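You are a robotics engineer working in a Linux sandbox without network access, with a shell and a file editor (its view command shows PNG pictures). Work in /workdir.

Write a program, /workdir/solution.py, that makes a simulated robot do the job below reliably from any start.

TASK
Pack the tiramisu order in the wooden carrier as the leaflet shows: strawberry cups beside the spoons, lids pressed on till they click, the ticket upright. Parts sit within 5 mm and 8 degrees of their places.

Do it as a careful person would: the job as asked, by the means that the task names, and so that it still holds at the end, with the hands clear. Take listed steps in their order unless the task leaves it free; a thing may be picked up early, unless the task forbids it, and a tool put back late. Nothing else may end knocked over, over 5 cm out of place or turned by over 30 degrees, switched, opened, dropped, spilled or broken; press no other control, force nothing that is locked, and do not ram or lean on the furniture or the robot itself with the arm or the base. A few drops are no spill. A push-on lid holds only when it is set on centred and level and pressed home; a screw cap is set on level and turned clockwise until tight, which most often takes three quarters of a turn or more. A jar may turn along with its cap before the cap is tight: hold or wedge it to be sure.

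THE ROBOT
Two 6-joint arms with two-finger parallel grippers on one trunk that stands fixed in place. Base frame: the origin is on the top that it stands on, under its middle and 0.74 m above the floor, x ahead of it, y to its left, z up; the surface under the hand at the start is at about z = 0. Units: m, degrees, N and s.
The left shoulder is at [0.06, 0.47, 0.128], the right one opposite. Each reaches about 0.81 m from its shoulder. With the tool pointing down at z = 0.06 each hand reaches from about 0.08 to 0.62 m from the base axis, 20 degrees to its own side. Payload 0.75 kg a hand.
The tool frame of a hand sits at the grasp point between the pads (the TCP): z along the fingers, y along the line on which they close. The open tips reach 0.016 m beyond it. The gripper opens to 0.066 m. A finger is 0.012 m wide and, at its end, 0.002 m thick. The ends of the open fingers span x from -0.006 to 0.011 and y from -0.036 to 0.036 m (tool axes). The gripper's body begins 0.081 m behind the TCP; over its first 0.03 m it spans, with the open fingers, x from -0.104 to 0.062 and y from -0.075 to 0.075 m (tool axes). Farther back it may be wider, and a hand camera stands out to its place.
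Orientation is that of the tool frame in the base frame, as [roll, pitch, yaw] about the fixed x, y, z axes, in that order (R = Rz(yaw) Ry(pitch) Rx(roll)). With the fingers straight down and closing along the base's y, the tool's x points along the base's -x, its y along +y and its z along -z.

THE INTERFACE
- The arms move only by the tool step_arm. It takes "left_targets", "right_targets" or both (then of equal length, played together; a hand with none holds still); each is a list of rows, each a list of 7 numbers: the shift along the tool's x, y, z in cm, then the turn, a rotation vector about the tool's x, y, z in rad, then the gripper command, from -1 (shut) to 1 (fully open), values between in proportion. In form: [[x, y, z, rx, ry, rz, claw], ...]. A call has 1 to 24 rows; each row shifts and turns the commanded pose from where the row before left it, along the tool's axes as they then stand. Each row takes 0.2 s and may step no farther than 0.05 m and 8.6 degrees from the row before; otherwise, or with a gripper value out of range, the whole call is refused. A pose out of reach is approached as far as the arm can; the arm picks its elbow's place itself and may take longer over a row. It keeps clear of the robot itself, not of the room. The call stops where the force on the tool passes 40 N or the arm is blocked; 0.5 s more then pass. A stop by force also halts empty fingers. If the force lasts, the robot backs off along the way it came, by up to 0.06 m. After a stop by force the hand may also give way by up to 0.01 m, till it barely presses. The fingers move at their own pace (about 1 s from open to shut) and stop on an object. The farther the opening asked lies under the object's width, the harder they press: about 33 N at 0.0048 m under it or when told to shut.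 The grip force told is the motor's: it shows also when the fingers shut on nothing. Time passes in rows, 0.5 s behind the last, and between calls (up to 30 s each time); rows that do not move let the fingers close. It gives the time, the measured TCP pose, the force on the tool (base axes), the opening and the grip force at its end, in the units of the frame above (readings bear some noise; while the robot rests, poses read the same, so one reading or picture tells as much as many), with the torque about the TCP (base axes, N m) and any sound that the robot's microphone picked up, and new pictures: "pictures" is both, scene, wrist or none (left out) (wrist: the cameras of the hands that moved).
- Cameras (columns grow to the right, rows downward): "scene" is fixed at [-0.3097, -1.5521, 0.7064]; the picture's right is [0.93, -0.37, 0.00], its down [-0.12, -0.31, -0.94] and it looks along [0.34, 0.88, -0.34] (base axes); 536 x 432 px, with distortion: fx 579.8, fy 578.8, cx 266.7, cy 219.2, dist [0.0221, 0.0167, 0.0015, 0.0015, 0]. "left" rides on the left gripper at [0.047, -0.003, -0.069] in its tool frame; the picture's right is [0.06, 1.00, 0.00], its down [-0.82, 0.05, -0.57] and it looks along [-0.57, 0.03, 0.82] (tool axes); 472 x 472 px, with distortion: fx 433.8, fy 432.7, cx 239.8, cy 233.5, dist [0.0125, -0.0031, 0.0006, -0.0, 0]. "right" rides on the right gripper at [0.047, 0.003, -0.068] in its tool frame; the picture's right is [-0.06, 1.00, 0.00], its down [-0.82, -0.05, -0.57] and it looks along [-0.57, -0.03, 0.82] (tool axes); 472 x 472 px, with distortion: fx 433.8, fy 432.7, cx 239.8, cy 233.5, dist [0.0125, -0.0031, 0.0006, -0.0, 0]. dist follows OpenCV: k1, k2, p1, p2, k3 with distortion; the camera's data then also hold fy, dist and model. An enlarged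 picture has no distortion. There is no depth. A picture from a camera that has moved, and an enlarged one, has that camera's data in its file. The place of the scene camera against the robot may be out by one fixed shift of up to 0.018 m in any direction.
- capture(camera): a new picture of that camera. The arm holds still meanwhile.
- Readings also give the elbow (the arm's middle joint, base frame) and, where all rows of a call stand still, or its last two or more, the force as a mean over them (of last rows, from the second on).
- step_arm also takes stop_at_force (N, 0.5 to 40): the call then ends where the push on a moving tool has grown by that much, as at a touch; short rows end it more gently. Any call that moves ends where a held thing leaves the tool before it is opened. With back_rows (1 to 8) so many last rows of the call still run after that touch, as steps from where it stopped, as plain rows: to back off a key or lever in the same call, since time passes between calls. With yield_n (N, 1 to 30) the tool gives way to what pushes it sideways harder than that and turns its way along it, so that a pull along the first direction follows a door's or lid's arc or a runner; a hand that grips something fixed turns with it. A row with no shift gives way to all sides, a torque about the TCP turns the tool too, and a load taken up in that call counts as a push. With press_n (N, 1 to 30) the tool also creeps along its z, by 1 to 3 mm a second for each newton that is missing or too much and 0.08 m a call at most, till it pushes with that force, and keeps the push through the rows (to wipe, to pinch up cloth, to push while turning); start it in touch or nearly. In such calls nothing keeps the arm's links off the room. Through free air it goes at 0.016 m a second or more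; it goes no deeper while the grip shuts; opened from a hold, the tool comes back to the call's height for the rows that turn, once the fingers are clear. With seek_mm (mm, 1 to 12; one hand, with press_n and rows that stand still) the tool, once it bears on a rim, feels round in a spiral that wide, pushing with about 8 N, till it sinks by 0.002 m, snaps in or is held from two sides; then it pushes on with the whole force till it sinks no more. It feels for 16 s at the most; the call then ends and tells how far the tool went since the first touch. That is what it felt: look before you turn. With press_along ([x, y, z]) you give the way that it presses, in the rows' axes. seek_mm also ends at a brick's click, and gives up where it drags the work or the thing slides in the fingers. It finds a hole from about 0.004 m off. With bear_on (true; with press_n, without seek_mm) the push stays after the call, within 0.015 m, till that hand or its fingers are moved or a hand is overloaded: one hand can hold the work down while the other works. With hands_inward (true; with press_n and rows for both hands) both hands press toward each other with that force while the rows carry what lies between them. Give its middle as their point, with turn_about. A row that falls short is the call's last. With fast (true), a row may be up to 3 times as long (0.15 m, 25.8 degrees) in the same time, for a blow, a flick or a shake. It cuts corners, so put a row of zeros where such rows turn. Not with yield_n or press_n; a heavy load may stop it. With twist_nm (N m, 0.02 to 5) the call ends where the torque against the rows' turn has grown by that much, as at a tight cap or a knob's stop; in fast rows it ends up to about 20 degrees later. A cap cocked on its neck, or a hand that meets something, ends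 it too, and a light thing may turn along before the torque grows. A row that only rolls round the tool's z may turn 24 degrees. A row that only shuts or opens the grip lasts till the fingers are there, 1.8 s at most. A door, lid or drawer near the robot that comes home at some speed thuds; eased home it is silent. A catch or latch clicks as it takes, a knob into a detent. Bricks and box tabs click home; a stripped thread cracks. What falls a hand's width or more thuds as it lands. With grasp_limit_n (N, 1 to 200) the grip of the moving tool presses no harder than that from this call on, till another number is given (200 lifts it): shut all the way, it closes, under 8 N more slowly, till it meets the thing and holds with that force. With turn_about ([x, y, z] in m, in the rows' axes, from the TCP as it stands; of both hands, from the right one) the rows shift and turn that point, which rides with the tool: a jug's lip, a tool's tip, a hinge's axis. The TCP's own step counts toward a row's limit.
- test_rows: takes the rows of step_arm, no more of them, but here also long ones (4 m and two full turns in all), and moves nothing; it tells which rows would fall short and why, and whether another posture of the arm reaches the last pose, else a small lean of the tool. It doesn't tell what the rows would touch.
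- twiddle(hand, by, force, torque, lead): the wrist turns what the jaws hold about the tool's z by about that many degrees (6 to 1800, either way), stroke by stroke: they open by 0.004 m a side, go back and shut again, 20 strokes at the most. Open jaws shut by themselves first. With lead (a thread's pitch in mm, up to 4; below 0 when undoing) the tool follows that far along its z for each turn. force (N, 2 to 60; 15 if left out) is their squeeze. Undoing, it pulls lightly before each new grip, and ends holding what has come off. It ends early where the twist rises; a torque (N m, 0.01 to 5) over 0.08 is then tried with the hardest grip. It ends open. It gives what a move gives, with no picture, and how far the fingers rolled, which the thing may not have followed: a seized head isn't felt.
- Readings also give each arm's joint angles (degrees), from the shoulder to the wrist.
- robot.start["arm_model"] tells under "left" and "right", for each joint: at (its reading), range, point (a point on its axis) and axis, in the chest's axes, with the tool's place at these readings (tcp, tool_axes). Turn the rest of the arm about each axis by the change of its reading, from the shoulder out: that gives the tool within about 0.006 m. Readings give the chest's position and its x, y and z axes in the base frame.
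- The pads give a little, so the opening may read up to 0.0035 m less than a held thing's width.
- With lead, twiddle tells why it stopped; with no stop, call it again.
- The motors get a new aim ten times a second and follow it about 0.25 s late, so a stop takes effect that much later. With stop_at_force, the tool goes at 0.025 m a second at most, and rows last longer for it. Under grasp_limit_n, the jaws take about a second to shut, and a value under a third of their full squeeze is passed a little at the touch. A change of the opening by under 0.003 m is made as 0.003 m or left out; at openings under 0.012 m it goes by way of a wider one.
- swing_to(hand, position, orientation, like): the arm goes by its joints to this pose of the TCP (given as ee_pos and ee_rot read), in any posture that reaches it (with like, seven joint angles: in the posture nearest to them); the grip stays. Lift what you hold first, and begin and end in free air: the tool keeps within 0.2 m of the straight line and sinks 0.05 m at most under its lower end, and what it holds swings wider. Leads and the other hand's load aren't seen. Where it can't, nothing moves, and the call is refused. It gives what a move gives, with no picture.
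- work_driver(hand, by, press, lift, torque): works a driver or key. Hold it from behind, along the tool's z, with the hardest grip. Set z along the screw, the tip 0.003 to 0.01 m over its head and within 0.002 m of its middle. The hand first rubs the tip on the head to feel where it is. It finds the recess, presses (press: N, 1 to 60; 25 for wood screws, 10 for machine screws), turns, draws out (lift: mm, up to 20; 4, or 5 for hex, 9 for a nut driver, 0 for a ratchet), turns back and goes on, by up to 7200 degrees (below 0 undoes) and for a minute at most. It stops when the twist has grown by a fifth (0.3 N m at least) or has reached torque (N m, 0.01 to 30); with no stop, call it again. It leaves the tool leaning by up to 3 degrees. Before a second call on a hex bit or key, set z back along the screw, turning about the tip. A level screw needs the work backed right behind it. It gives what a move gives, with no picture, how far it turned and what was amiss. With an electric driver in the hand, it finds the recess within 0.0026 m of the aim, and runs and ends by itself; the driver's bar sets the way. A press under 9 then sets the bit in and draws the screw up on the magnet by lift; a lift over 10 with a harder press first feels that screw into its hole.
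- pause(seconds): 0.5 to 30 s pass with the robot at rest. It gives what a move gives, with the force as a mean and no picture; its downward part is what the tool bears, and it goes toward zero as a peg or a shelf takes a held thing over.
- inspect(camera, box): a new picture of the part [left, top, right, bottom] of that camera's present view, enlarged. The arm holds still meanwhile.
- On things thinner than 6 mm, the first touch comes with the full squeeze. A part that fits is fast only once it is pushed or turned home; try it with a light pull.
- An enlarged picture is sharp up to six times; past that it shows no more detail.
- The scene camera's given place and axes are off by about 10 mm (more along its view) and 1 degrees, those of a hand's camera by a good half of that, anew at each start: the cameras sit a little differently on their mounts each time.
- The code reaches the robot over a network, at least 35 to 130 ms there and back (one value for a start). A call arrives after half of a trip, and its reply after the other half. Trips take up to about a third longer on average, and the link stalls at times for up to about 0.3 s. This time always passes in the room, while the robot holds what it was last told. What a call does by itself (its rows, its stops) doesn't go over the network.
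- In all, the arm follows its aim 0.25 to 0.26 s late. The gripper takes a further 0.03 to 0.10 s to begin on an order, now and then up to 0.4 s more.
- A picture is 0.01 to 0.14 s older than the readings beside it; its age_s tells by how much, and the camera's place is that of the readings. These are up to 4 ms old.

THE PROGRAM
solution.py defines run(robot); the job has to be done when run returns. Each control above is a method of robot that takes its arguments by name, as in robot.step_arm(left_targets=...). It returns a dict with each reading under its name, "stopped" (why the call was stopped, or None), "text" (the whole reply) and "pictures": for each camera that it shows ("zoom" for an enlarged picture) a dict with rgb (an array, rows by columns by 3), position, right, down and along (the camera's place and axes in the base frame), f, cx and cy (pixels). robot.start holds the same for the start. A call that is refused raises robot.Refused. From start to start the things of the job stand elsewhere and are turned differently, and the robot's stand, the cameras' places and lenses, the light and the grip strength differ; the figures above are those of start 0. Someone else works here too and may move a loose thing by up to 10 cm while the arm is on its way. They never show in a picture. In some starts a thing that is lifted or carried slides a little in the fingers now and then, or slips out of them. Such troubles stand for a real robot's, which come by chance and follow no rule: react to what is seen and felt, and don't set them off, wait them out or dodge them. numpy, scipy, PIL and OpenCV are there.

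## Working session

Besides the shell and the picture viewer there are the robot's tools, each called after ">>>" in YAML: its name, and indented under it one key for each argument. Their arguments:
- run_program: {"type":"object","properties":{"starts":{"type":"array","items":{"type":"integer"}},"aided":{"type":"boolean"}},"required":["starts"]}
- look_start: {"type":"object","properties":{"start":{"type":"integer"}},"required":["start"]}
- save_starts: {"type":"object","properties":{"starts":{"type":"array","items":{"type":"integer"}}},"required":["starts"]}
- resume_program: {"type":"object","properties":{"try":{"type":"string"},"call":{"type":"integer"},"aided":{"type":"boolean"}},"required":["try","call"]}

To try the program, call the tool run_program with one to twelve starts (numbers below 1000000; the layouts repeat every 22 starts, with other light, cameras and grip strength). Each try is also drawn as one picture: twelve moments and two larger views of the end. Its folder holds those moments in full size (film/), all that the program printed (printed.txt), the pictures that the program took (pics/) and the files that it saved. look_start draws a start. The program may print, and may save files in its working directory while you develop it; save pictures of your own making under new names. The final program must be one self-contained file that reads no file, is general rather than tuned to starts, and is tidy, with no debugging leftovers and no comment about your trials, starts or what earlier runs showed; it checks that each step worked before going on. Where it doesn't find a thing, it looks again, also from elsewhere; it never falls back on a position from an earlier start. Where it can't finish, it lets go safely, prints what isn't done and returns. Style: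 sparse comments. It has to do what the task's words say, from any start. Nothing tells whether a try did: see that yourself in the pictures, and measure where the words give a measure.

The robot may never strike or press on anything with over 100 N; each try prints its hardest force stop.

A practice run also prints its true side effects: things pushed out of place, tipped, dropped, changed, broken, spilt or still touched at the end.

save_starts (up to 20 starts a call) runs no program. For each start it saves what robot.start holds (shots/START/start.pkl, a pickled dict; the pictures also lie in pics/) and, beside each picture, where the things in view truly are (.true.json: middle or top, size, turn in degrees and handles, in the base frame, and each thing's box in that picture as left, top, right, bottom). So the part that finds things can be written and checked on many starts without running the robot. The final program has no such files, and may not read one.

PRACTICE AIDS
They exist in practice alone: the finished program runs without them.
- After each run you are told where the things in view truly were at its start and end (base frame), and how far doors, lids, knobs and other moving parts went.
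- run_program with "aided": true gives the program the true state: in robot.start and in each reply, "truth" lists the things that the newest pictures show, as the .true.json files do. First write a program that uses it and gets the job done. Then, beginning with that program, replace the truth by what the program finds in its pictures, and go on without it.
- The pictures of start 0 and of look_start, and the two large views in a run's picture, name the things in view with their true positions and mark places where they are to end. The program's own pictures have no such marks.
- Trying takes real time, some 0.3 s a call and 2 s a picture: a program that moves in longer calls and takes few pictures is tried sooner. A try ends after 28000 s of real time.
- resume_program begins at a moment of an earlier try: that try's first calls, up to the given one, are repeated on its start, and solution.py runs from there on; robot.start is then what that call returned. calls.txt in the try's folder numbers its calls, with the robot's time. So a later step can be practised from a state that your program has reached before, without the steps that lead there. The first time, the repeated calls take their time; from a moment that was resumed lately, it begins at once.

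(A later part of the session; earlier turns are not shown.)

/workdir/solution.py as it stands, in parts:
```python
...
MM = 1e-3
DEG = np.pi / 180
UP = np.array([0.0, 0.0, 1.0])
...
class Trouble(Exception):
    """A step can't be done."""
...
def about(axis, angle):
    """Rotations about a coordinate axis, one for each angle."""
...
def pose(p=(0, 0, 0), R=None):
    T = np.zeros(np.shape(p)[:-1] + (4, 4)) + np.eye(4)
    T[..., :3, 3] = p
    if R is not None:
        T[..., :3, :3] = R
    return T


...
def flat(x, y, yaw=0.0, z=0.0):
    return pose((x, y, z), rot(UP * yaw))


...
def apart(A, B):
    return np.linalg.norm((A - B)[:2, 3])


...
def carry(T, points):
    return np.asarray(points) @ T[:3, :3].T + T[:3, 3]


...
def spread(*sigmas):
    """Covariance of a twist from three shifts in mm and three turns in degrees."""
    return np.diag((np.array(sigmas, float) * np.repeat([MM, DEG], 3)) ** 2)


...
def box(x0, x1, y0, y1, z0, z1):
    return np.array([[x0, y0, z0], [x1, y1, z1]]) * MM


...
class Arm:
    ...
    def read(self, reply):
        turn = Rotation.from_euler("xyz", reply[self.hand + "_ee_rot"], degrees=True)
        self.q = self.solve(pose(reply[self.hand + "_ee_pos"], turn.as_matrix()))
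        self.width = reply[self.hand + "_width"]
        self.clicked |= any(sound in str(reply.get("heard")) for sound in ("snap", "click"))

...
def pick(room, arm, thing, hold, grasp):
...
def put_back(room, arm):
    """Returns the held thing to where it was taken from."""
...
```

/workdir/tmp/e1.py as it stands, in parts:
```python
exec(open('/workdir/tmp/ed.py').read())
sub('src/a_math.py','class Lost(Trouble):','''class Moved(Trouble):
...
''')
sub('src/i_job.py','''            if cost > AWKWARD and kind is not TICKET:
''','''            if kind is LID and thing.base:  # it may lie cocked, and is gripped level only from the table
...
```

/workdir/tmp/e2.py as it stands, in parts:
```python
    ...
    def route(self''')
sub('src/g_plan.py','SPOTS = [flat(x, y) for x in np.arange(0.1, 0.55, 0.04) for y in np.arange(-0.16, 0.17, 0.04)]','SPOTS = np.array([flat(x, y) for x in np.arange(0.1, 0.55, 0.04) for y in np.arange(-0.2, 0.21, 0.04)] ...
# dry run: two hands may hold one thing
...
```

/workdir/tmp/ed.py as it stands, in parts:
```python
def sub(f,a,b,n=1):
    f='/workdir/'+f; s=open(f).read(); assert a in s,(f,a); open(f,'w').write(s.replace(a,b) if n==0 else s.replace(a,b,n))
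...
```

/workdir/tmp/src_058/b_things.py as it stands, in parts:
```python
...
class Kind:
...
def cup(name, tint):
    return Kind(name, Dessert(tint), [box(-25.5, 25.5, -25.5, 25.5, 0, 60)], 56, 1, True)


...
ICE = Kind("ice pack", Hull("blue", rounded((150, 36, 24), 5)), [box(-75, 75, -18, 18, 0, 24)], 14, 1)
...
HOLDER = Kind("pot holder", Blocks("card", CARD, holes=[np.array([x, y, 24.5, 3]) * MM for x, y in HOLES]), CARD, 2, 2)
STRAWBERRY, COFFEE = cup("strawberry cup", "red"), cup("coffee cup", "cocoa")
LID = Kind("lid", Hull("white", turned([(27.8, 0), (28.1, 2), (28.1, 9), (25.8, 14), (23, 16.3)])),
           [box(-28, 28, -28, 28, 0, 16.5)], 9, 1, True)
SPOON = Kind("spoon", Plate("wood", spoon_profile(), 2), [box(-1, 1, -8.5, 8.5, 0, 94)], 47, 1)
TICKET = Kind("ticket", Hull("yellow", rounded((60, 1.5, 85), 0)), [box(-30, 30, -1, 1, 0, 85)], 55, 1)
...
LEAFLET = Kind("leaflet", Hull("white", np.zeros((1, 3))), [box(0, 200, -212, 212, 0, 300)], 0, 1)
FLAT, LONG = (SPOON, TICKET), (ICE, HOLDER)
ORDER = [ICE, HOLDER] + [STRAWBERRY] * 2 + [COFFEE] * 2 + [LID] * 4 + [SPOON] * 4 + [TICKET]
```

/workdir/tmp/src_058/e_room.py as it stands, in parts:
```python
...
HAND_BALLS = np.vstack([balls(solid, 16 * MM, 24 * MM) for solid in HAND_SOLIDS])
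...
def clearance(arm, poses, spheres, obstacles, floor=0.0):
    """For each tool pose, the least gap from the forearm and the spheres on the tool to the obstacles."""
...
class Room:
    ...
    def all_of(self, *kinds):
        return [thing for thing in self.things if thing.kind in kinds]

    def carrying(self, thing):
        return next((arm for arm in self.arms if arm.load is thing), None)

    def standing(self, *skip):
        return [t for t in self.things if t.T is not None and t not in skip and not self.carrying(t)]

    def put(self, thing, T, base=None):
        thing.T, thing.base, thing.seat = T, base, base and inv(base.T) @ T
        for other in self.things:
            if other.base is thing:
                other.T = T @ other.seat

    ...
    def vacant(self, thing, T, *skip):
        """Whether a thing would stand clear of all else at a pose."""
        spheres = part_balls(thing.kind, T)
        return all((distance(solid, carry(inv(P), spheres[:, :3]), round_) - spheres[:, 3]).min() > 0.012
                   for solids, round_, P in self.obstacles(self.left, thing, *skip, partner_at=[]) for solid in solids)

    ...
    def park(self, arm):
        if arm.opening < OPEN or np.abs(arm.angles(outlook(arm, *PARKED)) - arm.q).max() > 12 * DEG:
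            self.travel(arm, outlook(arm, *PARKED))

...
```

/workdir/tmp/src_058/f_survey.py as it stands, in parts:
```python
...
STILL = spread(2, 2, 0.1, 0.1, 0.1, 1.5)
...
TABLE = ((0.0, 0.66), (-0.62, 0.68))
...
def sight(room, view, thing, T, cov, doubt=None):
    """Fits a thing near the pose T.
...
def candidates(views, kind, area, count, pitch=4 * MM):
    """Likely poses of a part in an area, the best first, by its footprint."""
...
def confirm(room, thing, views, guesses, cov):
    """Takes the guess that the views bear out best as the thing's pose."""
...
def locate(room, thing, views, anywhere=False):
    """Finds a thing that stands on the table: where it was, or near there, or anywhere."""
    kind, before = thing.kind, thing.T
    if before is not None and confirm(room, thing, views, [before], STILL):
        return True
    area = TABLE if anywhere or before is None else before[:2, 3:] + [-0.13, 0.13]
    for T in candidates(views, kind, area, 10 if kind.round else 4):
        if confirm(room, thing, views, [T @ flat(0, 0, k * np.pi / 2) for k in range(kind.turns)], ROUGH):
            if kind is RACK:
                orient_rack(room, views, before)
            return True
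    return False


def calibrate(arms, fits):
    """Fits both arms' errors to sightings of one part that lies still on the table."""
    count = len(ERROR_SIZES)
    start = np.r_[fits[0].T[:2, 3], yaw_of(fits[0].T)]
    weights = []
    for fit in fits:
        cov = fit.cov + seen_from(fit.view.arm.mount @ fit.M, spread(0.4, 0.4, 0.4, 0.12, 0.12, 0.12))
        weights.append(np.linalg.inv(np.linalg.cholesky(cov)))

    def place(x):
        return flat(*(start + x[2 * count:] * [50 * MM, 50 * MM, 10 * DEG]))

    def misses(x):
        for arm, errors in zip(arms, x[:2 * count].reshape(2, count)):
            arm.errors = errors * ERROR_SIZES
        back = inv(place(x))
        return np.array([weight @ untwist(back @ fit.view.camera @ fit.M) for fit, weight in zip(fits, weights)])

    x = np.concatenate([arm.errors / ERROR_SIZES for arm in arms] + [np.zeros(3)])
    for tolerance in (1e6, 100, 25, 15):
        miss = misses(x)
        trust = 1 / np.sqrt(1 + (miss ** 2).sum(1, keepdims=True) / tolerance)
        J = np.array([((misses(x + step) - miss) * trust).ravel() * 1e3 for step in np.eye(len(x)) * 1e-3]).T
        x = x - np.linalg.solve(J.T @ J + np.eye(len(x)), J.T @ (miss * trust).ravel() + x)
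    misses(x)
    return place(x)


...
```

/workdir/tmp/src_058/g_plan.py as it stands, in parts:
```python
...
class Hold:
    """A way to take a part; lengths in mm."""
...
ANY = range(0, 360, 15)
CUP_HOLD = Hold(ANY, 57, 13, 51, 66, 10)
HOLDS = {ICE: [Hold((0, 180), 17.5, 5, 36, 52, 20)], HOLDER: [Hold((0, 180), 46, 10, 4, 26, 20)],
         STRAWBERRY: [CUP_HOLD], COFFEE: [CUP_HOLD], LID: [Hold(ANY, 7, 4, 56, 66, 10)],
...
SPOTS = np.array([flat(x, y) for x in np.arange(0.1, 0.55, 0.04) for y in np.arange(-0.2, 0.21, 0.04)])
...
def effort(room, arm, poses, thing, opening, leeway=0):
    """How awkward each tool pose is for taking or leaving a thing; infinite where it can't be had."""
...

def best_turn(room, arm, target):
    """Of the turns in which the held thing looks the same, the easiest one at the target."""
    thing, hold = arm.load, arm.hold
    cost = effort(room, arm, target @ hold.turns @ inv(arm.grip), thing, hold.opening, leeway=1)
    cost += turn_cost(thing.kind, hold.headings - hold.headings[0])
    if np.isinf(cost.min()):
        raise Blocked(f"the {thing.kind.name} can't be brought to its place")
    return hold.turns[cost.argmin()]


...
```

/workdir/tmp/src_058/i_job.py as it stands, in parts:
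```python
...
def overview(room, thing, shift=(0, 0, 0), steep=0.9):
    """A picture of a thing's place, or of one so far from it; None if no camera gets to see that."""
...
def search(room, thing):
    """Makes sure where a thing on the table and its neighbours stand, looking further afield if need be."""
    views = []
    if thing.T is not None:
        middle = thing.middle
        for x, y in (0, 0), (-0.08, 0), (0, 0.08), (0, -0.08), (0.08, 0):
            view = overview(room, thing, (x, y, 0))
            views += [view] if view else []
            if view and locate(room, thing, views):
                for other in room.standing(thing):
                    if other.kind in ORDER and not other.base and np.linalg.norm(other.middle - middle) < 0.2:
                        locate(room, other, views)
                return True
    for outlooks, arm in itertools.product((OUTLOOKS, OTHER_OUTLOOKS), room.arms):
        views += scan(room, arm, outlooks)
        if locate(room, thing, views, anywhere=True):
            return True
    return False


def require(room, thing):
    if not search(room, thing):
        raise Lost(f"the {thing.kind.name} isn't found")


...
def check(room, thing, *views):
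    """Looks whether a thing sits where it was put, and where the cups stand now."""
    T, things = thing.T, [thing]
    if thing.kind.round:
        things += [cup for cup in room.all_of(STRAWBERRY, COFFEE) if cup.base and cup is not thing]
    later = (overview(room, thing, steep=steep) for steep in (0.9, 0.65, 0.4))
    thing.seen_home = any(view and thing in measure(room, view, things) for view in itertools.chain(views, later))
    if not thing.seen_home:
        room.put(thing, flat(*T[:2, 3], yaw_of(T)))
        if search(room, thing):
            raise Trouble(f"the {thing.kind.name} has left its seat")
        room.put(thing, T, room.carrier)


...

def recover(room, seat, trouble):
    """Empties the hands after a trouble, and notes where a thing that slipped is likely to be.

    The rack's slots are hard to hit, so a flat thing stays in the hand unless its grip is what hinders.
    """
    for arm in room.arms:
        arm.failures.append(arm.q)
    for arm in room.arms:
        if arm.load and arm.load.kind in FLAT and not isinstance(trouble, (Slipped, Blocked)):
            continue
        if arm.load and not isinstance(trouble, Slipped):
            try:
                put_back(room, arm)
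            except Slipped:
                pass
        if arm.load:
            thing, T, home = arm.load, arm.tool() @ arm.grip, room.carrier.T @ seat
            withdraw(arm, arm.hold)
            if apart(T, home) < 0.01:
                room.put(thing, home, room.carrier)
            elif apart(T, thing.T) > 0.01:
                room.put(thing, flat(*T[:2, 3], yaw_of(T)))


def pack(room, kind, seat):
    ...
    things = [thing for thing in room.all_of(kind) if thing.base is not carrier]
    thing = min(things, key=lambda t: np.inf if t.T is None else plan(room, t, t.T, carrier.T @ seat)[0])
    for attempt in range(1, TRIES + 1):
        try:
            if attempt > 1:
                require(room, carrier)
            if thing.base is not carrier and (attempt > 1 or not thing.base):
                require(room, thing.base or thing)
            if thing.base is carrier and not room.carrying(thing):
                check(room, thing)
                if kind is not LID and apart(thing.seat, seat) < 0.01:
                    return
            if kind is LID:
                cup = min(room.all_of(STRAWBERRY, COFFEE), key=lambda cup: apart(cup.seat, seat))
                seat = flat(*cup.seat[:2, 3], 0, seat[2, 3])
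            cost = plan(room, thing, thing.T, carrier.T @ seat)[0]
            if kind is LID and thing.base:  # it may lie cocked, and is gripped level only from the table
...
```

```bash
cd /workdir && cat src/d_arm.py src/e_room.py
```

```text
# ---------------------------------------------------------------- arms

JOINTS = [0, 1, 3, 4, 5, 6]
OPEN = 66 * MM
STIFFNESS = np.array([43, 265, 227, 10, 37, 10])  # of the joints, N m / rad
LEAST_BEND = np.array([-np.inf, -np.inf, 2, -np.inf, 2, -np.inf]) * DEG  # beyond straight a joint would fold back
# joint offsets, shift of the arm's base, length and turn of the hand
ERROR_SIZES = np.r_[np.array([1.3, 0.7, 0.7, 3, 2.5, 2.5]) * DEG, [1.5 * MM] * 4, [0.4 * DEG] * 3]
# how far the reckoned pose of a hand may be off, as its calibration goes on
UNTRIED, TRIED, CALIBRATED = (spread(*[shift] * 3, *[turn] * 3) for shift, turn in ((10, 3), (3, 0.8), (1.2, 0.3)))


def camera_pose(picture):
    axes = np.array([picture["right"], picture["down"], picture["along"]]).T
    return pose(picture["position"], Rotation.from_matrix(axes).as_matrix())


class Arm:
    """Kinematics, calibration and motion of one arm. Angles q are those that the motors read."""

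    def __init__(self, robot, hand):
        self.robot, self.hand, start = robot, hand, robot.start
        model = start["arm_model"][hand]
        chest = np.array([0, 0, start["chest position"][2]]).round(3)
        points, axes = (np.array(model[key])[JOINTS] for key in ("point", "axis"))
        self.shoulder = points[1] + chest
        self.upper, self.fore, self.palm = np.linalg.norm(
            [points[2] - points[1], points[4] - points[2], model["tcp"] - points[4]], axis=1)
        at = self.solve(pose(model["tcp"] + chest, np.array(model["tool_axes"]).T))
        signs = np.sign((axes * self.frames(at)[1]).sum(1))
        room = (np.array(model["range"]) - np.array(model["at"])[:, None])[JOINTS] * DEG
        self.limits = np.sort(at[:, None] + signs[:, None] * room)
        self.errors = np.zeros(len(ERROR_SIZES))
        self.doubt = UNTRIED
        self.droop = np.zeros(6)
        self.opening, self.partner, self.clicked = OPEN, None, False
        self.load, self.hold, self.pickup, self.grip, self.loose = None, None, None, None, None
        self.grey, self.table = None, np.inf
        self.failures = []
        self.read(start)
        self.command = self.q + self.lags(self.q)[0]
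        self.mount = inv(self.chain(self.q)) @ camera_pose(start["pictures"][hand])

    def read(self, reply):
        turn = Rotation.from_euler("xyz", reply[self.hand + "_ee_rot"], degrees=True)
        self.q = self.solve(pose(reply[self.hand + "_ee_pos"], turn.as_matrix()))
        self.width = reply[self.hand + "_width"]
        self.clicked |= any(sound in str(reply.get("heard")) for sound in ("snap", "click"))

    def frames(self, q):
        """Tool pose, joint axes, elbow and wrist."""
        waist = about(2, q[..., 0])
        fore = waist @ about(1, q[..., 1] + q[..., 2])
        rolled = fore @ about(0, q[..., 3])
        hand = rolled @ about(1, q[..., 4]) @ about(0, q[..., 5])
        elbow = self.shoulder + self.upper * (waist @ about(1, q[..., 1]))[..., 0]
        wrist = elbow + self.fore * fore[..., 0]
        axes = [waist[..., 2], waist[..., 1], waist[..., 1], fore[..., 0], rolled[..., 1], hand[..., 0]]
        tool = pose(wrist + self.palm * hand[..., 0], hand @ about(1, np.pi / 2))
        return tool, np.stack(axes, -2), elbow, wrist

    def chain(self, q):
        return self.frames(q)[0]

    def solve(self, T):
        """Joint angles for a pose; the elbow is straight where it is out of reach."""
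        x, y, z = np.moveaxis(T[..., :3, 3] - self.palm * T[..., :3, 2] - self.shoulder, -1, 0)
        cosine = (x * x + y * y + z * z - self.upper ** 2 - self.fore ** 2) / (2 * self.upper * self.fore)
        waist, elbow = np.arctan2(y, x), np.arccos(np.clip(cosine, -1, 1))
        shoulder = -np.arctan2(z, np.hypot(x, y)) - np.arctan2(
            self.fore * np.sin(elbow), self.upper + self.fore * np.cos(elbow))
        N = about(1, -shoulder - elbow) @ about(2, -waist) @ T[..., :3, :3] @ about(1, -np.pi / 2)
        return np.stack([waist, shoulder, elbow, np.arctan2(N[..., 1, 0], -N[..., 2, 0]),
                         np.arccos(np.clip(N[..., 0, 0], -1, 1)), np.arctan2(N[..., 0, 1], N[..., 0, 2])], -1)

    def ends(self):
        return pose(self.errors[6:9]), twist(np.r_[0, 0, self.errors[9:]])

    def tool(self, q=None):
        """Where the tool truly is."""
        base, hand = self.ends()
        return base @ self.chain((self.q if q is None else q) + self.errors[:6]) @ hand

    def angles(self, T):
        base, hand = self.ends()
        return self.solve(inv(base) @ T @ inv(hand)) - self.errors[:6]

    def strain(self, q):
        """0 for an easy posture, 1 and more at a limit or a singularity."""
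        room = np.minimum(q - self.limits[:, 0], self.limits[:, 1] - q).min(-1) / DEG
        elbow, roll, pitch = np.moveaxis(q[..., 2:5], -1, 0) / DEG
        return np.max([(16 - room) / 12, (50 - elbow) / 34, (40 - pitch) / 25, (np.abs(roll) - 70) / 60,
                       0 * room], axis=0)

    def shyness(self, q):
        """A cost for postures like those in which the present step has failed."""
        return sum(np.exp(-((q - failure) ** 2).sum(-1) / (25 * DEG) ** 2) for failure in self.failures)

    def send(self, commands, **options):
        """Plays joint commands as rows. Returns the last reply and whether all rows ran."""
        rows, previous = [], self.command
        for command in commands:
            step = untwist(inv(self.chain(previous)) @ self.chain(command))
            parts = int(max(np.linalg.norm(step[:3]) / 0.046, np.linalg.norm(step[3:]) / (8 * DEG))) + 1
            for q in np.linspace(previous, command, parts + 1)[1:]:
                step = untwist(inv(self.chain(previous)) @ self.chain(q))
                rows.append([*map(float, step[:3] * 100), *map(float, step[3:]), 2 * self.opening / OPEN - 1])
                previous = q
        for first in range(0, len(rows), 24):
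            try:
                reply = self.robot.step_arm(**{self.hand + "_targets": rows[first:first + 24]}, **options)
            except self.robot.Refused as refusal:
                raise Trouble(f"a move of the {self.hand} arm was refused") from refusal
            self.read(reply)
            self.partner.read(reply)
            whole = not reply["stopped"] and not any("out of reach" in key for key in reply)
            if not whole:
                previous, self.droop = self.q, np.zeros(6)
                break
        self.command = previous
        if self.load and (self.width < self.hold.width / 4 or "left the tool" in str(reply["stopped"])):
            raise Slipped(f"the {self.load.kind.name} slipped out of the fingers")
        return reply, whole

    def paced(self, path, pace):
        """Rows' worth of a joint path, eased at both ends."""
        poses = self.chain(path)
        shift = np.linalg.norm(np.diff(poses[:, :3, 3], axis=0), axis=1)
        turn = Rotation.from_matrix(poses[:-1, :3, :3].transpose(0, 2, 1) @ poses[1:, :3, :3]).magnitude()
        done = np.r_[0, np.cumsum(np.maximum(shift / pace, turn / min(7 * DEG, 4 * pace)) + 1e-9)]
        for count in itertools.count(1):
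            steps = np.minimum(np.minimum(np.arange(count) + 1, count - np.arange(count)) * 0.3, 1)
            if steps.sum() >= done[-1]:
                marks = np.cumsum(steps) / steps.sum() * done[-1]
                return np.array([np.interp(marks, done, joint) for joint in path.T]).T

    def lags(self, q):
        """How far the commands must lead the joints, against gravity and against friction."""
        inner, outer = (np.hypot(*(p - self.shoulder)[:2]) for p in self.frames(q)[2:])
        sag = np.array([0, -2.7 * outer, -1.1 * (outer - inner), 0, 0, 0])
        return sag * DEG, np.array([0.13, 2 * outer, 0.1 + 0.7 * abs(outer - inner), 0.07, 0.14, 0.11]) * DEG

    def follow(self, path, pace=0.04, **options):
        """Moves along a joint path, and learns what droop the model of the lags leaves."""
        before = mark = self.q
        lead, ways, commands = self.command - before, np.zeros(6), []
        for q in self.paced(np.vstack([before, path]), pace):
            going = np.abs(q - mark) > 0.05 * DEG
            ways, mark = np.where(going, np.sign(q - mark), ways), np.where(going, q, mark)
            sag, friction = self.lags(q)
            commands.append(q + np.where(ways != 0, sag + self.droop + ways * friction, lead))
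        reply, whole = self.send(np.maximum(commands + commands[-1:], LEAST_BEND), **options)
        if whole:
            lag = np.clip(self.command - self.q - sag, -6 * DEG, 6 * DEG)
            moved = ways * (self.q - before) > 0.15 * DEG
            self.droop = np.where(moved, lag - ways * friction, np.clip(self.droop, lag - friction, lag + friction))
        return reply, whole

    def glide(self, goal, pace=0.02, **options):
        return self.follow(self.angles(blend(self.tool(), goal, np.linspace(0, 1, 7)[1:])), pace, **options)

    def fingers(self, opening, **options):
        self.opening = opening
        return self.send([self.command], **options)[0]

    def error(self, goal, point):
        T = self.tool()
        return np.r_[carry(goal, point) - carry(T, point), rotvec(goal[:3, :3] @ T[:3, :3].T)]

    def jacobian(self, point):
        T, axes, elbow, wrist = self.frames(self.q)
        levers = carry(T, point) - [self.shoulder, self.shoulder, elbow, wrist, wrist, wrist]
        return np.c_[np.cross(axes, levers), axes].T

    def correct(self, error, point):
        weights = 1 / np.r_[0.3 * MM, 0.3 * MM, 0.6 * MM, [0.3 * DEG] * 3]
        J = self.jacobian(point) * weights[:, None]
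        change = np.linalg.solve(J.T @ J + np.eye(6) / (1.5 * DEG) ** 2, J.T @ (error * weights))
        return self.follow([self.q + change], 0.02)

    def push(self, point):
        """The downward force at a point, but for a constant, from how far shoulder and elbow trail."""
        levers = -self.jacobian(point)[2, 1:3]
        return levers @ (self.droop * STIFFNESS)[1:3] / (levers @ levers)

    def descend(self, goal, point, gate, gauge):
        """Lowers a point that rides with the tool, plumb over its goal from the gate's height on.

        The gauge scales a sideways error so that 1 is just near enough. Returns how high over the goal
        the point ends: more than a little if something bears it.
        """
        if self.strain(self.angles(goal)) > 1.2:
            raise Blocked(f"the {self.hand} arm doesn't reach that far")
        error, patience = self.error(goal, point), 10
        pushes, free = [self.push(point)], self.droop
        for _ in range(45):
            height = -error[2]
            if height < 0.7 * MM:
                break
            room = height - gate - 4 * MM
            step = np.clip(room if height > gate else (gate - height) / 2, 2.5 * MM, 8 * MM)
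            off = np.linalg.norm(gauge @ error[:2]) > 1 or abs(error[3:]).max() > 0.8 * DEG
            if off and patience and height > gate + 1.5 * MM:
                step = min(room / 2, 8 * MM)
                patience -= step < 2.5 * MM
            error *= 0.9 if np.hypot(*error[:2]) > 2 * MM else 0.7 if height > gate else 0.4
            step = min(step, height + 0.3 * MM)
            error[2] = -step
            whole = self.correct(error, point)[1]
            error = self.error(goal, point)
            load = self.push(point) - np.median(pushes)
            stalled = height + error[2] < step / 2 and len(pushes) > 2
            delicate = self.load and -error[2] < gate + 3 * MM
            if not whole or load > (4.5 if stalled else 8) * (1 if delicate else 1.7):
                break
            if load < 1.5 or len(pushes) < 3:
                pushes.append(self.push(point))
                free = self.droop if -error[2] > gate + 2 * MM else free
        self.droop = free
        return -error[2]

    def relax(self):
        """Stops pushing on whatever the tool bears on."""
        self.send([self.q + self.lags(self.q)[0] + self.droop])

    def press(self, point):
        """Presses a point that rides with the tool straight down, harder and harder, until it clicks."""
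        rest, give = self.command, -self.jacobian(point)[2] / STIFFNESS
        for force in range(6, 46, 3):
            if self.clicked:
                break
            reply, whole = self.send([rest + give * force] * 2)
            if not whole:
                return
            if np.linalg.norm(reply[self.hand + "_wrist_force"]) > 35:
                break
        self.send([rest])

# ---------------------------------------------------------------- clearance

def distance(solid, points, round_=False):
    """Signed distance from points to a box, or to the upright cylinder in it."""
    half = (solid[1] - solid[0]) / 2
    x, y, z = (np.abs(points[..., axis] - middle) for axis, middle in enumerate(solid.mean(0)))
    away = np.array([np.hypot(x, y) - half[0], z - half[2]] if round_ else [x - half[0], y - half[1], z - half[2]])
    return np.sqrt((np.maximum(away, 0) ** 2).sum(0)) + np.minimum(away.max(0), 0)


def balls(solid, radius, pitch):
    """Spheres (x, y, z, r) that fill a box."""
    radius = min(radius, (solid[1] - solid[0]).min() / 2)
    axes = [np.linspace(low + radius, high - radius, int(np.ceil((high - low - 2 * radius - 1e-6) / pitch)) + 1)
            for low, high in solid.T]
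    return np.array([(*p, radius) for p in itertools.product(*axes)])


LINK = 48 * MM
HAND_SOLIDS = [box(28, 64, -18, 18, -95, -58), box(-45, 64, -76, 76, -112, -81), box(-105, -45, -45, 45, -150, -81),
               box(-45, 40, -45, 45, -215, -112)]
HAND_BALLS = np.vstack([balls(solid, 16 * MM, 24 * MM) for solid in HAND_SOLIDS])
FINGER_BALLS = np.vstack([
    balls(box(max(-3.5 - 0.42 * h, -40), min(8.5 + 0.2 * h, 22), 0, 2 * r, 17 - h - r, 17 - h + r), r * MM,
          max(4, 1.3 * r) * MM)
    for h, r in ((h, min(1 + 0.22 * h, 15)) for h in (1, 4, 8, 13, 19, 26, 35, 46, 59, 74, 90))])


def hand_balls(width):
    one = FINGER_BALLS + [0, width / 2, 0, 0]
    return np.vstack([one, one * [1, -1, 1, 1], HAND_BALLS])


def hand_solids(width):
    half = width / 2 / MM
    return HAND_SOLIDS + [
        np.sort(box(-4 - 0.42 * h, 9 + 0.2 * h, half, half + 2 + 0.44 * h, 17 - h, 27 - h) * [1, side, 1], axis=0)
        for h in range(10, 101, 10) for side in (-1, 1)]


def part_balls(kind, G):
    if kind.round:
        radius, top = kind.solids[0][1, 1:]
        rim = np.vstack([circle(radius - 5 * MM, z, 16)[0] for z in np.arange(5 * MM, top, 10 * MM)])
        spheres = np.c_[rim, np.full(len(rim), 5 * MM)]
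    else:
        spheres = np.vstack([balls(solid, 6 * MM, 14 * MM) for solid in kind.solids])
    return np.c_[carry(G, spheres[:, :3]), spheres[:, 3]]


def forearm(arm, T):
    """An arm's forearm and elbow as an obstacle, with its tool at T."""
    _, axes, elbow, _ = arm.frames(arm.angles(T))
    half = LINK / MM
    return ([box(-half, half, -half, half, -half, arm.fore / MM + half)], True,
            pose(elbow, np.c_[np.cross(axes[2], axes[3]), axes[2], axes[3]]))


def clearance(arm, poses, spheres, obstacles, floor=0.0):
    """For each tool pose, the least gap from the forearm and the spheres on the tool to the obstacles."""
    points = spheres[:, :3] @ poses[:, :3, :3].transpose(0, 2, 1) + poses[:, None, :3, 3]
    _, _, elbow, wrist = arm.frames(arm.angles(poses))
    points = np.hstack([points, np.linspace(elbow, wrist, 9, axis=1)])
    radii = np.r_[spheres[:, 3], [LINK] * 9]
    gap = points[..., 2] - floor
    for solids, round_, T in obstacles:
        local = carry(inv(T), points)
        near = distance(np.array([np.min(solids, (0, 1)), np.max(solids, (0, 1))]), local) - radii < 0.04
        for solid in solids if near.any() else ():
            gap[near] = np.minimum(gap[near], distance(solid, local[near], round_))
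    return np.minimum((gap - radii).min(1), 0.04)


def sweep(A, B, axis, long_way):
    """Poses from A to B on an arc round an upright axis, keeping a load level."""
    share = np.linspace(0, 1, 25)
    a, b = (complex(*(T[:2, 3] - axis[:2])) for T in (A, B))
    ground = np.linspace(abs(a), abs(b), 25) * np.exp(1j * (np.angle(a) + share * np.angle(b / a)))
    spin = np.angle(complex(*B[:2, 1]) / complex(*A[:2, 1]))
    spin -= long_way * np.sign(spin) * 2 * np.pi
    poses = blend(A, flat(0, 0, -spin) @ B, share)
    points = np.c_[ground.real + axis[0], ground.imag + axis[1], poses[:, 2, 3]]
    return pose(points, about(2, share * spin) @ poses[:, :3, :3])


def drawn_in(arm, T, by, aside=0.0):
    inward = unit((arm.shoulder - T[:3, 3]) * [1, 1, 0])
    return shifted(T, inward * by + np.cross(UP, inward) * aside)


def aloft(arm, T, height):
    """The pose raised to a height, and turned more plumb if the wrist needs that."""
    T = raised(T, max(0, height - T[2, 3]))
    poses = blend(T, pose(T[:3, 3], rot(np.cross(UP, T[:3, 2])) @ T[:3, :3]), (0, 0.3, 0.6))
    return poses[np.argmax(arm.strain(arm.angles(poses)) < 0.85)]


def facing(arm, target, heading, tilt, range_):
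    """Tool pose that has the target at this range, in the part of the picture that is free of the fingers."""
    T = downward((0, 0, 0), heading, tilt)
    return shifted(T, target - carry(T @ arm.mount, unit(np.array([0, -0.1, 1])) * range_))


def outlook(arm, radius, z, tilt, azimuth):
    heading = np.sign(arm.shoulder[1]) * azimuth * DEG
    return downward(np.r_[arm.shoulder[:2] + radius * about(2, heading)[:2, 0], z], heading, tilt * DEG)


# how far a way is lifted, drawn in and swung aside at either end: plain ones first, then an assortment
DETOURS = [[end, end] for end in itertools.product((0, 0.02, 0.04, 0.07, 0.1, 0.15), (0, 0.05), (0,))]
DETOURS += list(np.random.default_rng(0).uniform((0, 0, -1), 1, (90, 2, 3)) ** (2, 2, 3) * (0.2, 0.14, 0.12))
# radius round the shoulder, height, tilt and azimuth (below 0: inward)
PARKED = (0.15, 0.26, -20, -5)
OUTLOOKS = [(0.27, 0.31, -10, azimuth) for azimuth in (-86, -58, -30, -2)] + [(0.15, 0.26, -20, -65), PARKED]
OTHER_OUTLOOKS = [(0.3, 0.3, 8, azimuth) for azimuth in (-72, -44, -16, 12)] + [(0.17, 0.27, -20, -35), PARKED]


class Thing:
    def __init__(self, kind):
        self.kind, self.T = kind, None
        self.base, self.seat = None, None  # the rack or carrier that it sits in, and its pose there
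        self.seen_home = False

    @property
    def middle(self):
        return carry(self.T, UP * self.kind.height)


class Room:
    """The arms and the things on the table."""

    def __init__(self, robot):
        self.robot = robot
        self.left, self.right = self.arms = [Arm(robot, hand) for hand in HANDS]
        self.left.partner, self.right.partner = self.right, self.left
        self.things = [Thing(kind) for kind in [CARRIER, LEAFLET, RACK] + ORDER]
        self.carrier, self.leaflet, self.rack = self.things[:3]
        self.fixed = [([box(-55, 55, -55, 55, 0, 600)], True, pose())]
        for arm in self.arms:
            berth = [box(-116, 116, -116, 116, 0, 90), box(-70, 70, -70, 70, 0, 165)]
            self.fixed.append((berth, True, flat(*arm.shoulder[:2])))

    def all_of(self, *kinds):
        return [thing for thing in self.things if thing.kind in kinds]

    def carrying(self, thing):
        return next((arm for arm in self.arms if arm.load is thing), None)

    def standing(self, *skip):
        return [t for t in self.things if t.T is not None and t not in skip and not self.carrying(t)]

    def put(self, thing, T, base=None):
        thing.T, thing.base, thing.seat = T, base, base and inv(base.T) @ T
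        for other in self.things:
            if other.base is thing:
                other.T = T @ other.seat

    def obstacles(self, arm, *skip, partner_at=None):
        """What an arm must keep clear of, with the other hand where it is or at the poses given."""
        found = self.fixed + [(t.kind.solids, t.kind.round, t.T) for t in self.standing(*skip)]
        other = arm.partner
        for T in [other.tool()] if partner_at is None else partner_at:
            found += [(hand_solids(other.width), False, T), forearm(other, T)]
            if other.load and other.load not in skip:
                found.append((other.load.kind.solids, other.load.kind.round, T @ other.grip))
        return found

    def vacant(self, thing, T, *skip):
        """Whether a thing would stand clear of all else at a pose."""
        spheres = part_balls(thing.kind, T)
        return all((distance(solid, carry(inv(P), spheres[:, :3]), round_) - spheres[:, 3]).min() > 0.012
                   for solids, round_, P in self.obstacles(self.left, thing, *skip, partner_at=[]) for solid in solids)

    def route(self, arm, goal):
        """A clear joint path to a pose, as low as may be but above whatever stands on the table."""
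        start, obstacles, spheres = arm.tool(), self.obstacles(arm), hand_balls(arm.width)
        if arm.load:
            spheres = np.vstack([spheres, part_balls(arm.load.kind, arm.grip)])
        ends = np.array([start, goal])
        needed = clearance(arm, ends, spheres, obstacles) - 1.5 * MM
        if needed[1] < -2 * MM:
            raise Blocked(f"something is where the {arm.hand} hand should go")
        allowed = max(0.9, arm.strain(arm.angles(ends)).max() + 0.05)
        lowest = (ends[:, 2, 3] - (ends[:, 2, :3] @ spheres[:, :3].T + ends[:, 2:3, 3]).min(1)).max() + 0.072
        best = None
        for detour, way in itertools.product(DETOURS, range(3)):
            A, B = (aloft(arm, drawn_in(arm, T, *by), max(min(ends[:, 2, 3]), lowest) + lift)
                    for T, (lift, *by) in zip(ends, detour))
            if way == 2:
                across = np.linspace(arm.angles(A), arm.angles(B), 25)
            else:
                across = arm.angles(sweep(A, B, arm.shoulder, way))
            path = np.vstack([arm.angles(blend(start, A, np.linspace(0, 1, 7))), across,
                              arm.angles(blend(B, goal, np.linspace(0, 1, 7)))])
            if arm.strain(path).max() > allowed or np.abs(np.diff(path, axis=0)).max() > 25 * DEG:
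                continue
            poses = arm.tool(path)
            # near either end the gap may be as small as it is there
            along = np.linalg.norm(poses[:, None, :3, 3] - ends[:, :3, 3], axis=2)
            least = np.minimum((needed + 0.15 * along).min(1), 0.018)
            spare = (clearance(arm, poses, spheres, obstacles) - least).min()
            if spare >= 0:
                return path
            if best is None or spare > best[0]:
                best = spare, path
        if best is None or best[0] < -0.008:
            raise Blocked(f"the {arm.hand} arm has no clear way")
        return best[1]

    def travel(self, arm, goal, opening=OPEN):
        if not arm.load and arm.opening != opening:
            arm.fingers(opening)
        for _ in range(3):
            if np.abs(arm.angles(goal) - arm.q).max() < 0.7 * DEG or arm.follow(self.route(arm, goal))[1]:
                return
            arm.glide(raised(arm.tool(), 0.04))
        raise Trouble(f"the {arm.hand} arm is held up")

    def park(self, arm):
        if arm.opening < OPEN or np.abs(arm.angles(outlook(arm, *PARKED)) - arm.q).max() > 12 * DEG:
            self.travel(arm, outlook(arm, *PARKED))

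    def vantages(self, arm, target, ranges, partner_at=None):
        """Easy, clear tool poses from which the camera faces a point."""
        azimuth = np.arctan2(*(target - arm.shoulder)[1::-1])
        poses = np.array([facing(arm, target, azimuth + turn * DEG, tilt * DEG, range_) for range_ in ranges
                          for turn in range(-90, 91, 15) for tilt in (-25, -12, 0, 12, 25, 38)])
        poses = poses[arm.strain(arm.angles(poses)) < 0.72]
        gaps = clearance(arm, poses, hand_balls(OPEN), self.obstacles(arm, partner_at=partner_at), 0.05)
        return poses[gaps > 0.03]

    def blank(self, arm):
        """A view that serves only to tell what a camera would have in sight."""
        return View(self.robot.start["pictures"][arm.hand], arm)

    def look(self, arm):
        return View(self.robot.capture(camera=arm.hand)["pictures"][arm.hand], arm)
```

```bash
cd /workdir && cat tmp/ed.py build.py; sed -n 1,144p src/a_math.py | grep -n -A6 "^def \(spread\|apart\|yaw_of\|downward\|flat\|pose\|blend\)"; cat tmp/fv.py; ls tmp/*.py; python3 - <<'EOF'
import numpy as np, cv2
from PIL import Image
im=np.array(Image.open('runs/059_start6017/pics/204_right.png').convert('RGB')).astype(np.float32)
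L=np.log(cv2.GaussianBlur(im,(0,0),1)+3)
g=L[200:260,230:300].mean((0,1)); print('table',g.mean())
for x in range(215,345,5):
    p=L[80,x]; a,b=(p[0]-p[1])-(g[0]-g[1]),(p[1]-p[2])-(g[1]-g[2])
    print(x,'lev %.2f hue %.0f sat %.2f'%(p.mean()-g.mean(),np.degrees(np.arctan2(a,b)),np.hypot(a,b)))
EOF
```

```text
def sub(f,a,b,n=1):
    f='/workdir/'+f; s=open(f).read(); assert a in s,(f,a); open(f,'w').write(s.replace(a,b) if n==0 else s.replace(a,b,n))
def cut(f,a,b,new):
    f='/workdir/'+f; s=open(f).read(); i=s.index(a); j=s.index(b,i) if b else len(s); open(f,'w').write(s[:i]+new+s[j:])
import sys,glob
parts=sorted(glob.glob('/workdir/src/*.py'))+sys.argv[1:]
open('/workdir/solution.py','w').write('\n'.join(open(p).read().rstrip('\n')+'\n' for p in parts).replace('\n\n\n\n','\n\n\n'))
70:def pose(p=(0, 0, 0), R=None):
71-    T = np.zeros(np.shape(p)[:-1] + (4, 4)) + np.eye(4)
72-    T[..., :3, 3] = p
73-    if R is not None:
74-        T[..., :3, :3] = R
75-    return T
76-
--
88:def flat(x, y, yaw=0.0, z=0.0):
89-    return pose((x, y, z), rot(UP * yaw))
90-
91-
92:def yaw_of(T):
93-    return np.arctan2(T[1, 0], T[0, 0])
94-
95-
96:def apart(A, B):
97-    return np.linalg.norm((A - B)[:2, 3])
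98-
99-
100-def twist(x):
101-    return pose(x[:3], rot(x[3:]))
102-
--
119:def blend(A, B, shares):
120-    """Poses on the straight way from A to B."""
121-    turn = rotvec(A[:3, :3].T @ B[:3, :3])
122-    return np.array([pose(A[:3, 3] + (B[:3, 3] - A[:3, 3]) * s, A[:3, :3] @ rot(turn * s)) for s in shares])
123-
124-
125:def downward(p, heading, tilt=0.0):
126-    """The tool at p with its camera looking along the heading; tilt swings the fingers that way."""
127-    return pose(p, about(2, heading) @ about(1, np.pi - tilt))
128-
129-
130-def shifted(T, by):
131-    return pose(by) @ T
--
142:def spread(*sigmas):
143-    """Covariance of a twist from three shifts in mm and three turns in degrees."""
144-    return np.diag((np.array(sigmas, float) * np.repeat([MM, DEG], 3)) ** 2)
# usage: fv.py run fit-numbers... ; re-runs the logged fits with the present code and draws them
exec(open('/workdir/tmp/dev.py').read())
KINDS={k.name:k for k in ORDER+[CARRIER,RACK]}
def opened(run):
    d=sorted(glob.glob(f'/workdir/runs/{run}'))[-1]; L=pickle.load(open(d+'/log.pkl','rb')); F=pickle.load(open(d+'/fits.pkl','rb'))
    class Rb: start=fat(L[0][2])
    return Room(Rb),L,F
def refit(R,L,r):
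    a=R.left if r['hand']=='left' else R.right
    for k in 'q width mount errors grey table'.split(): setattr(a,k,r[k])
    v=View(fat(L[r['i']][2])['pictures'][a.hand],a)
    return Fit(v,KINDS[r["kind"]].shape,r["guess"],np.linalg.inv(r["prior"]),r["behind"]).settle(r["reach"])
if __name__=='__main__':
    R,L,F=opened(sys.argv[1]); ims=[]
    for n in sys.argv[2:]:
        if n[0]=='c': ims.append(cv2.resize(list(fat(L[int(n[1:])][2])['pictures'].values())[0]['rgb'],(944,944),interpolation=cv2.INTER_CUBIC)); continue
        im=None
        for m in n.rstrip('z').split('+'):
            f=refit(R,L,F[int(m)]); print(m,F[int(m)]['kind'],'%.2f'%f.support,f.count,untwist(inv(f.guess)@f.M)*U,np.sqrt(np.diag(f.cov))*U); im=draw(f,im,4 if n[-1]=='z' else 2)
        if n[-1]=='z':
            uv=f.outline()[1]*4; c=(uv.min(0)+uv.max(0))/2; s=int(np.ptp(uv,axis=0).max()*1.15+80); im=cv2.getRectSubPix(im,(s,s),tuple(c))
        ims.append(im)
    n=len(ims); show(ims,min(n,2) if n in(1,2,4) else 3 if n<=6 else 4,size=640 if n<=2 else 520 if n<=4 else 440 if n<=6 else 350)
tmp/an1.py
tmp/an2.py
tmp/base.py
tmp/bk.py
tmp/cal.py
tmp/cmove.py
tmp/costs.py
tmp/dev.py
tmp/dry.py
tmp/e1.py
tmp/e2.py
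tmp/e3.py
tmp/ed.py
tmp/fin.py
tmp/final_043.py
tmp/final_055.py
tmp/final_058.py
tmp/fv.py
tmp/geo1.py
tmp/geo2.py
tmp/j.py
tmp/kin.py
tmp/last.py
tmp/logger.py
tmp/mem.py
tmp/mon.py
tmp/mont.py
tmp/moved.py
tmp/mv.py
tmp/pin.py
tmp/pin2.py
tmp/pl.py
tmp/plot.py
tmp/q1.py
tmp/q2.py
tmp/q3.py
tmp/resume.py
tmp/s1.py
tmp/s2.py
tmp/s3.py
tmp/servo.py
tmp/shapefit.py
tmp/sheet.py
tmp/side.py
tmp/sink.py
tmp/snap.py
tmp/sol_021.py
tmp/sres.py
tmp/st.py
tmp/t1.py
tmp/t10.py
tmp/t11.py
tmp/t12.py
tmp/t13.py
tmp/t14.py
tmp/t15.py
tmp/t16.py
tmp/t17.py
tmp/t18.py
tmp/t19.py
tmp/t2.py
tmp/t20.py
tmp/t21.py
tmp/t22.py
tmp/t23.py
tmp/t24.py
tmp/t25.py
tmp/t26.py
tmp/t27.py
tmp/t28.py
tmp/t29.py
tmp/t3.py
tmp/t30.py
tmp/t31.py
tmp/t32.py
tmp/t33.py
tmp/t34.py
tmp/t35.py
tmp/t4.py
tmp/t5.py
tmp/t6.py
tmp/t7.py
tmp/t8.py
tmp/t9.py
tmp/t_back.py
tmp/t_hand.py
tmp/t_keep.py
tmp/t_narrow.py
tmp/t_sl2.py
tmp/t_slide.py
tmp/tk.py
tmp/tol.py
tmp/tr.py
tmp/undef.py
tmp/vars.py
tmp/why.py
tmp/wide.py
tmp/x1.py
tmp/x2.py
tmp/x3.py
tmp/x4.py
tmp/x5.py
tmp/x6.py
tmp/y1.py
tmp/y2.py
tmp/y3.py
tmp/y4.py
tmp/y5.py
table 4.755553
215 lev -0.39 hue 104 sat 0.02
220 lev -0.26 hue 86 sat 0.17
225 lev -0.05 hue 86 sat 0.67
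230 lev -0.04 hue 86 sat 0.68
235 lev -0.03 hue 85 sat 0.69
240 lev -0.05 hue 86 sat 0.70
245 lev 0.07 hue 78 sat 0.48
250 lev 0.54 hue 19 sat 0.17
255 lev 0.54 hue 19 sat 0.17
260 lev 0.54 hue 20 sat 0.17
265 lev 0.54 hue 20 sat 0.17
270 lev 0.31 hue 64 sat 0.30
275 lev -0.08 hue 87 sat 0.70
280 lev -0.10 hue 88 sat 0.70
285 lev -0.10 hue 88 sat 0.70
290 lev -0.08 hue 87 sat 0.70
295 lev 0.45 hue 49 sat 0.22
300 lev 0.54 hue 19 sat 0.17
305 lev 0.54 hue 20 sat 0.17
310 lev 0.53 hue 19 sat 0.17
315 lev 0.16 hue 71 sat 0.37
320 lev -0.22 hue 90 sat 0.79
325 lev -0.23 hue 90 sat 0.74
330 lev 0.05 hue 90 sat 0.36
335 lev 0.04 hue 40 sat 0.02
340 lev -0.10 hue 80 sat 0.01
```

```bash
cd /workdir && cat tmp/resume.py tmp/dev.py | head -60; cat > tmp/e9.py <<'EOF'
exec(open('/workdir/tmp/ed.py').read())
sub('src/b_things.py','''FLAT, LONG = (SPOON, TICKET), (ICE, HOLDER)
''','''# a cup on its side with its mouth towards x, and the layers of cream that then show from above
ON_ITS_SIDE = pose(UP * 23 * MM, about(1, 86 * DEG)) @ pose(-UP * 32 * MM)
STRIPES = Kind("stripes", LID.shape, [box(-17, -5, -21, 21, 0, 1), box(6, 17, -22, 22, 0, 1)], 42, 2)
FLAT, LONG, CUPS = (SPOON, TICKET), (ICE, HOLDER), (STRAWBERRY, COFFEE)
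''')
sub('src/e_room.py','''        return carry(self.T, UP * self.kind.height)
''','''        return carry(self.T, UP * self.kind.height)

    @property
    def toppled(self):
        return self.T is not None and self.T[2, 2] < 0.5
''')
sub('src/f_survey.py','''    if before is not None and confirm(room, thing, views, [before], STILL):''','''    if before is not None and not thing.toppled and confirm(room, thing, views, [before], STILL):''')
sub('src/f_survey.py','''def calibrate(arms, fits):''','''def locate_toppled(room, cup, views, area=TABLE):
    """Finds a cup that lies on its side; the uneven layers tell which end is its mouth."""
    fits, cov = [], spread(0.5, 4, 3, 6, 1, 0.1)
    others = [thing for thing in room.standing(cup) if thing.kind.round]
    for view in views:
        for T in candidates([view], STRIPES, area, 6):
            if all(apart(T, other.T) > 0.045 for other in others):
                ways = (T @ flat(x, 0, yaw) @ ON_ITS_SIDE for x in (-6 * MM, 0, 6 * MM) for yaw in (0, np.pi))
                fits += [sight(room, view, cup, way, cov) for way in ways]
    fits = [fit for fit in fits if fit.support > 0.7 and fit.count >= 50]
    if fits:
        T = max(fits, key=lambda fit: fit.count * fit.support ** 2).T
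        room.put(cup, flat(*carry(T, UP * 32 * MM)[:2], np.arctan2(T[1, 2], T[0, 2])) @ ON_ITS_SIDE)
    return bool(fits)


def calibrate(arms, fits):''')
sub('src/g_plan.py','''HOLDS = {ICE''','''WAIST_HOLD = Hold(ANY, 36, 8, 47, 66, 15)
HOLDS = {ICE''')
sub('src/g_plan.py','''def best_turn(''','''def plan_righting(room, cup):
    """The arm and grasp with which a toppled cup is best turned upright, and a free spot for it."""
    hold, options = WAIST_HOLD, []
    spots = sorted((T for T in SPOTS if room.vacant(cup, T)), key=lambda T: apart(T, cup.T))
    for arm, tilt in itertools.product(room.arms, np.array([-62, -54, -46, -38, 38, 46, 54, 62]) * DEG):
        grasps = hold.grasps(tilt)
        grasp = grasps[np.argmin((cup.T @ grasps)[:, 2, 2])]
        if spots and clearance(arm, np.array([cup.T, spots[0]]) @ grasp, HAND_BALLS, []).min() > 0.012:
            taking = effort(room, arm, cup.T @ grasp[None], cup, hold.opening)[0]
            options += [(taking + effort(room, arm, T @ grasps, cup, hold.opening).min() + apart(T, cup.T),
                         arm, grasp, T) for T in spots if taking < np.inf]
    cost, *way = min(options, key=lambda option: option[0], default=[np.inf])
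    if cost == np.inf:
        raise Trouble(f"the toppled {cup.kind.name} is out of reach")
    return way


def best_turn(''')
sub('src/i_job.py','''        if locate(room, thing, views, anywhere=True):
            return True
    return False
''','''        if locate(room, thing, views, anywhere=True):
            return True
    return thing.kind in CUPS and locate_toppled(room, thing, views)
''')
sub('src/i_job.py','''def recover(room, seat, trouble):''','''def stand_up(room, cup):
    """Sets a toppled cup on its foot, after a closer look at how it lies."""
    view = overview(room, cup, steep=1)
    if view and not locate_toppled(room, cup, [view], cup.T[:2, 3:] + [-0.07, 0.07]):
        raise Trouble(f"the {cup.kind.name} isn't where it was")
    arm, grasp, spot = plan_righting(room, cup)
    room.park(arm.partner)
    pick(room, arm, cup, WAIST_HOLD, grasp)
    room.put(cup, spot)
    put_back(room, arm)
    require(room, cup)


def recover(room, seat, trouble):''')
sub('src/i_job.py','''            if thing.base is carrier and not room.carrying(thing):''','''            while thing.toppled:
                stand_up(room, thing)
            if thing.base is carrier and not room.carrying(thing):''')
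sub('src/i_job.py','room.all_of(STRAWBERRY, COFFEE)','room.all_of(*CUPS)',0)
EOF
python3 tmp/e9.py; python3 build.py; python3 tmp/undef.py; cp tmp/final_058.py solution.py
```

```text
# usage: resume.py RUN CALL [extra.py]; builds a solution that goes on from the state saved at that call
import sys,pickle,glob,base64,subprocess
d=sorted(glob.glob('/workdir/runs/'+sys.argv[1]))[-1]; S=pickle.load(open(d+'/states.pkl','rb')); print(d,list(S))
st=pickle.load(open(d+'/log.pkl','rb'))[0][2]
open('/workdir/tmp/state.py','w').write(f'''
import pickle as _pk, base64 as _b
_ST=_pk.loads(_b.b64decode({base64.b64encode(S[int(sys.argv[2])])!r})); _S0=_pk.loads(_b.b64decode({base64.b64encode(pickle.dumps({k:v for k,v in st.items() if k not in ('truth','pictures')}|{'pictures':{k:{a:b for a,b in p.items() if a!='rgb'} for k,p in st['pictures'].items()}}))!r}))
_ri=Room.__init__
def _init(R,robot):
    robot.start=dict(_S0,pictures={{k:{{**p,'rgb':np.full((472,472,3),99,np.uint8)}} for k,p in _S0['pictures'].items()}}); _ri(R,robot); _S.log[0]=('start',{{}},{{**_S0,'pictures':{{k:{{**p,'rgb':cv2.imencode('.png',np.zeros((4,4,3),np.uint8))[1]}} for k,p in _S0['pictures'].items()}}}})
    for a,s in zip(R.arms,_ST['arms']): vars(a).update(s)
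    for t,s in zip(R.things,_ST['things']): vars(t).update(s); t.base=None if s['base'] is None else R.things[s['base']]
Room.__init__=_init
def survey(room): pass
_pack=pack
def pack(room,kind,seat):
    if not any(t.base is room.carrier and np.linalg.norm((t.seat-seat)[:3,3])<.01 for t in room.all_of(kind)): _pack(room,kind,seat)
''')
subprocess.run(['python3','/workdir/build.py','/workdir/tmp/state.py',*sys.argv[3:],'/workdir/tmp/logger.py'])
import sys,pickle,glob,json,os,time
G=globals()
for f in sorted(glob.glob('/workdir/src/*.py')): exec(compile(open(f).read(),f,'exec'),G)
np.set_printoptions(suppress=True,precision=2,linewidth=200)
def wrap(a): return (a+np.pi)%(2*np.pi)-np.pi
U=np.repeat([1000,1/DEG],3)
def draw(fit,im=None,scale=2):
    if im is None: im=cv2.resize(fit.view.rgb.astype(np.uint8),None,fx=scale,fy=scale,interpolation=cv2.INTER_CUBIC)
    p,uv,n,k=fit.outline()
    for a,kk in zip(uv,k): cv2.circle(im,tuple(((a+.5)*scale*16-8).round().astype(int)),int(10*scale**.5),[(0,255,0),(0,255,255),(255,0,255)][kk],-1,cv2.LINE_AA,4)
    return im
def show(ims,cols=2,out='/workdir/tmp/m.png',size=None):
    ims=[cv2.resize(i,(size,size),interpolation=cv2.INTER_AREA) if size else i for i in ims]
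    while len(ims)%cols: ims.append(ims[0]*0)
    cv2.imwrite(out,np.vstack([np.hstack(ims[i:i+cols]) for i in range(0,len(ims),cols)])[...,::-1])
def fat(r):
    r=dict(r); r['pictures']={k:{**p,'rgb':cv2.imdecode(p['rgb'],1)} for k,p in r.get('pictures',{}).items()}; return r
def load(run):
    d=glob.glob(f'/workdir/runs/{run}')[0]; L=pickle.load(open(d+'/log.pkl','rb'))
    class Rb: start=fat(L[0][2])
    R=Room(Rb); V=[]
    for i,(n,k,r) in enumerate(L):
        for a in R.arms:
            if a.hand+'_ee_pos' in r: a.read(r)
            if i and a.hand in r['pictures']: v=View(fat(r)['pictures'][a.hand],a); v.i=i; V.append(v)
    for a in R.arms: find_mount(a,[v for v in V if v.arm is a][:6])
    for v in V: v.develop()
    R.truth=json.load(open(d+'/truth.json')) if os.path.exists(d+'/truth.json') else None
    return R,V,L
def truthT(t):
    n=t['name']; T=flat(*t['centre'][:2],t['yaw']*DEG)
    if 'carrier' in n: T=T@pose((-.01,-.007,0))
    if 'spoon' in n or 'ticket' in n: T=raised(T,.006)
    return T
NAMES={'carrier':'carrier','ice pack':'ice','pot holder':'holder','strawberry cup':'straw','coffee cup':'coffee','lid':'lid','spoon':'spoon','ticket':'ticket'}
def layout(S):
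    class Rb: start=pickle.load(open(f'/workdir/shots/{S}/start.pkl','rb'))
    R=Room(Rb); tr={}
    for f in sorted(glob.glob(f'/workdir/shots/{S}/pics/*.true.json')):
        for t in json.load(open(f))['things']: tr[(t['name'],tuple(t['centre']))]=t
    tr=list(tr.values())
undefined set()
used once []
long []
```

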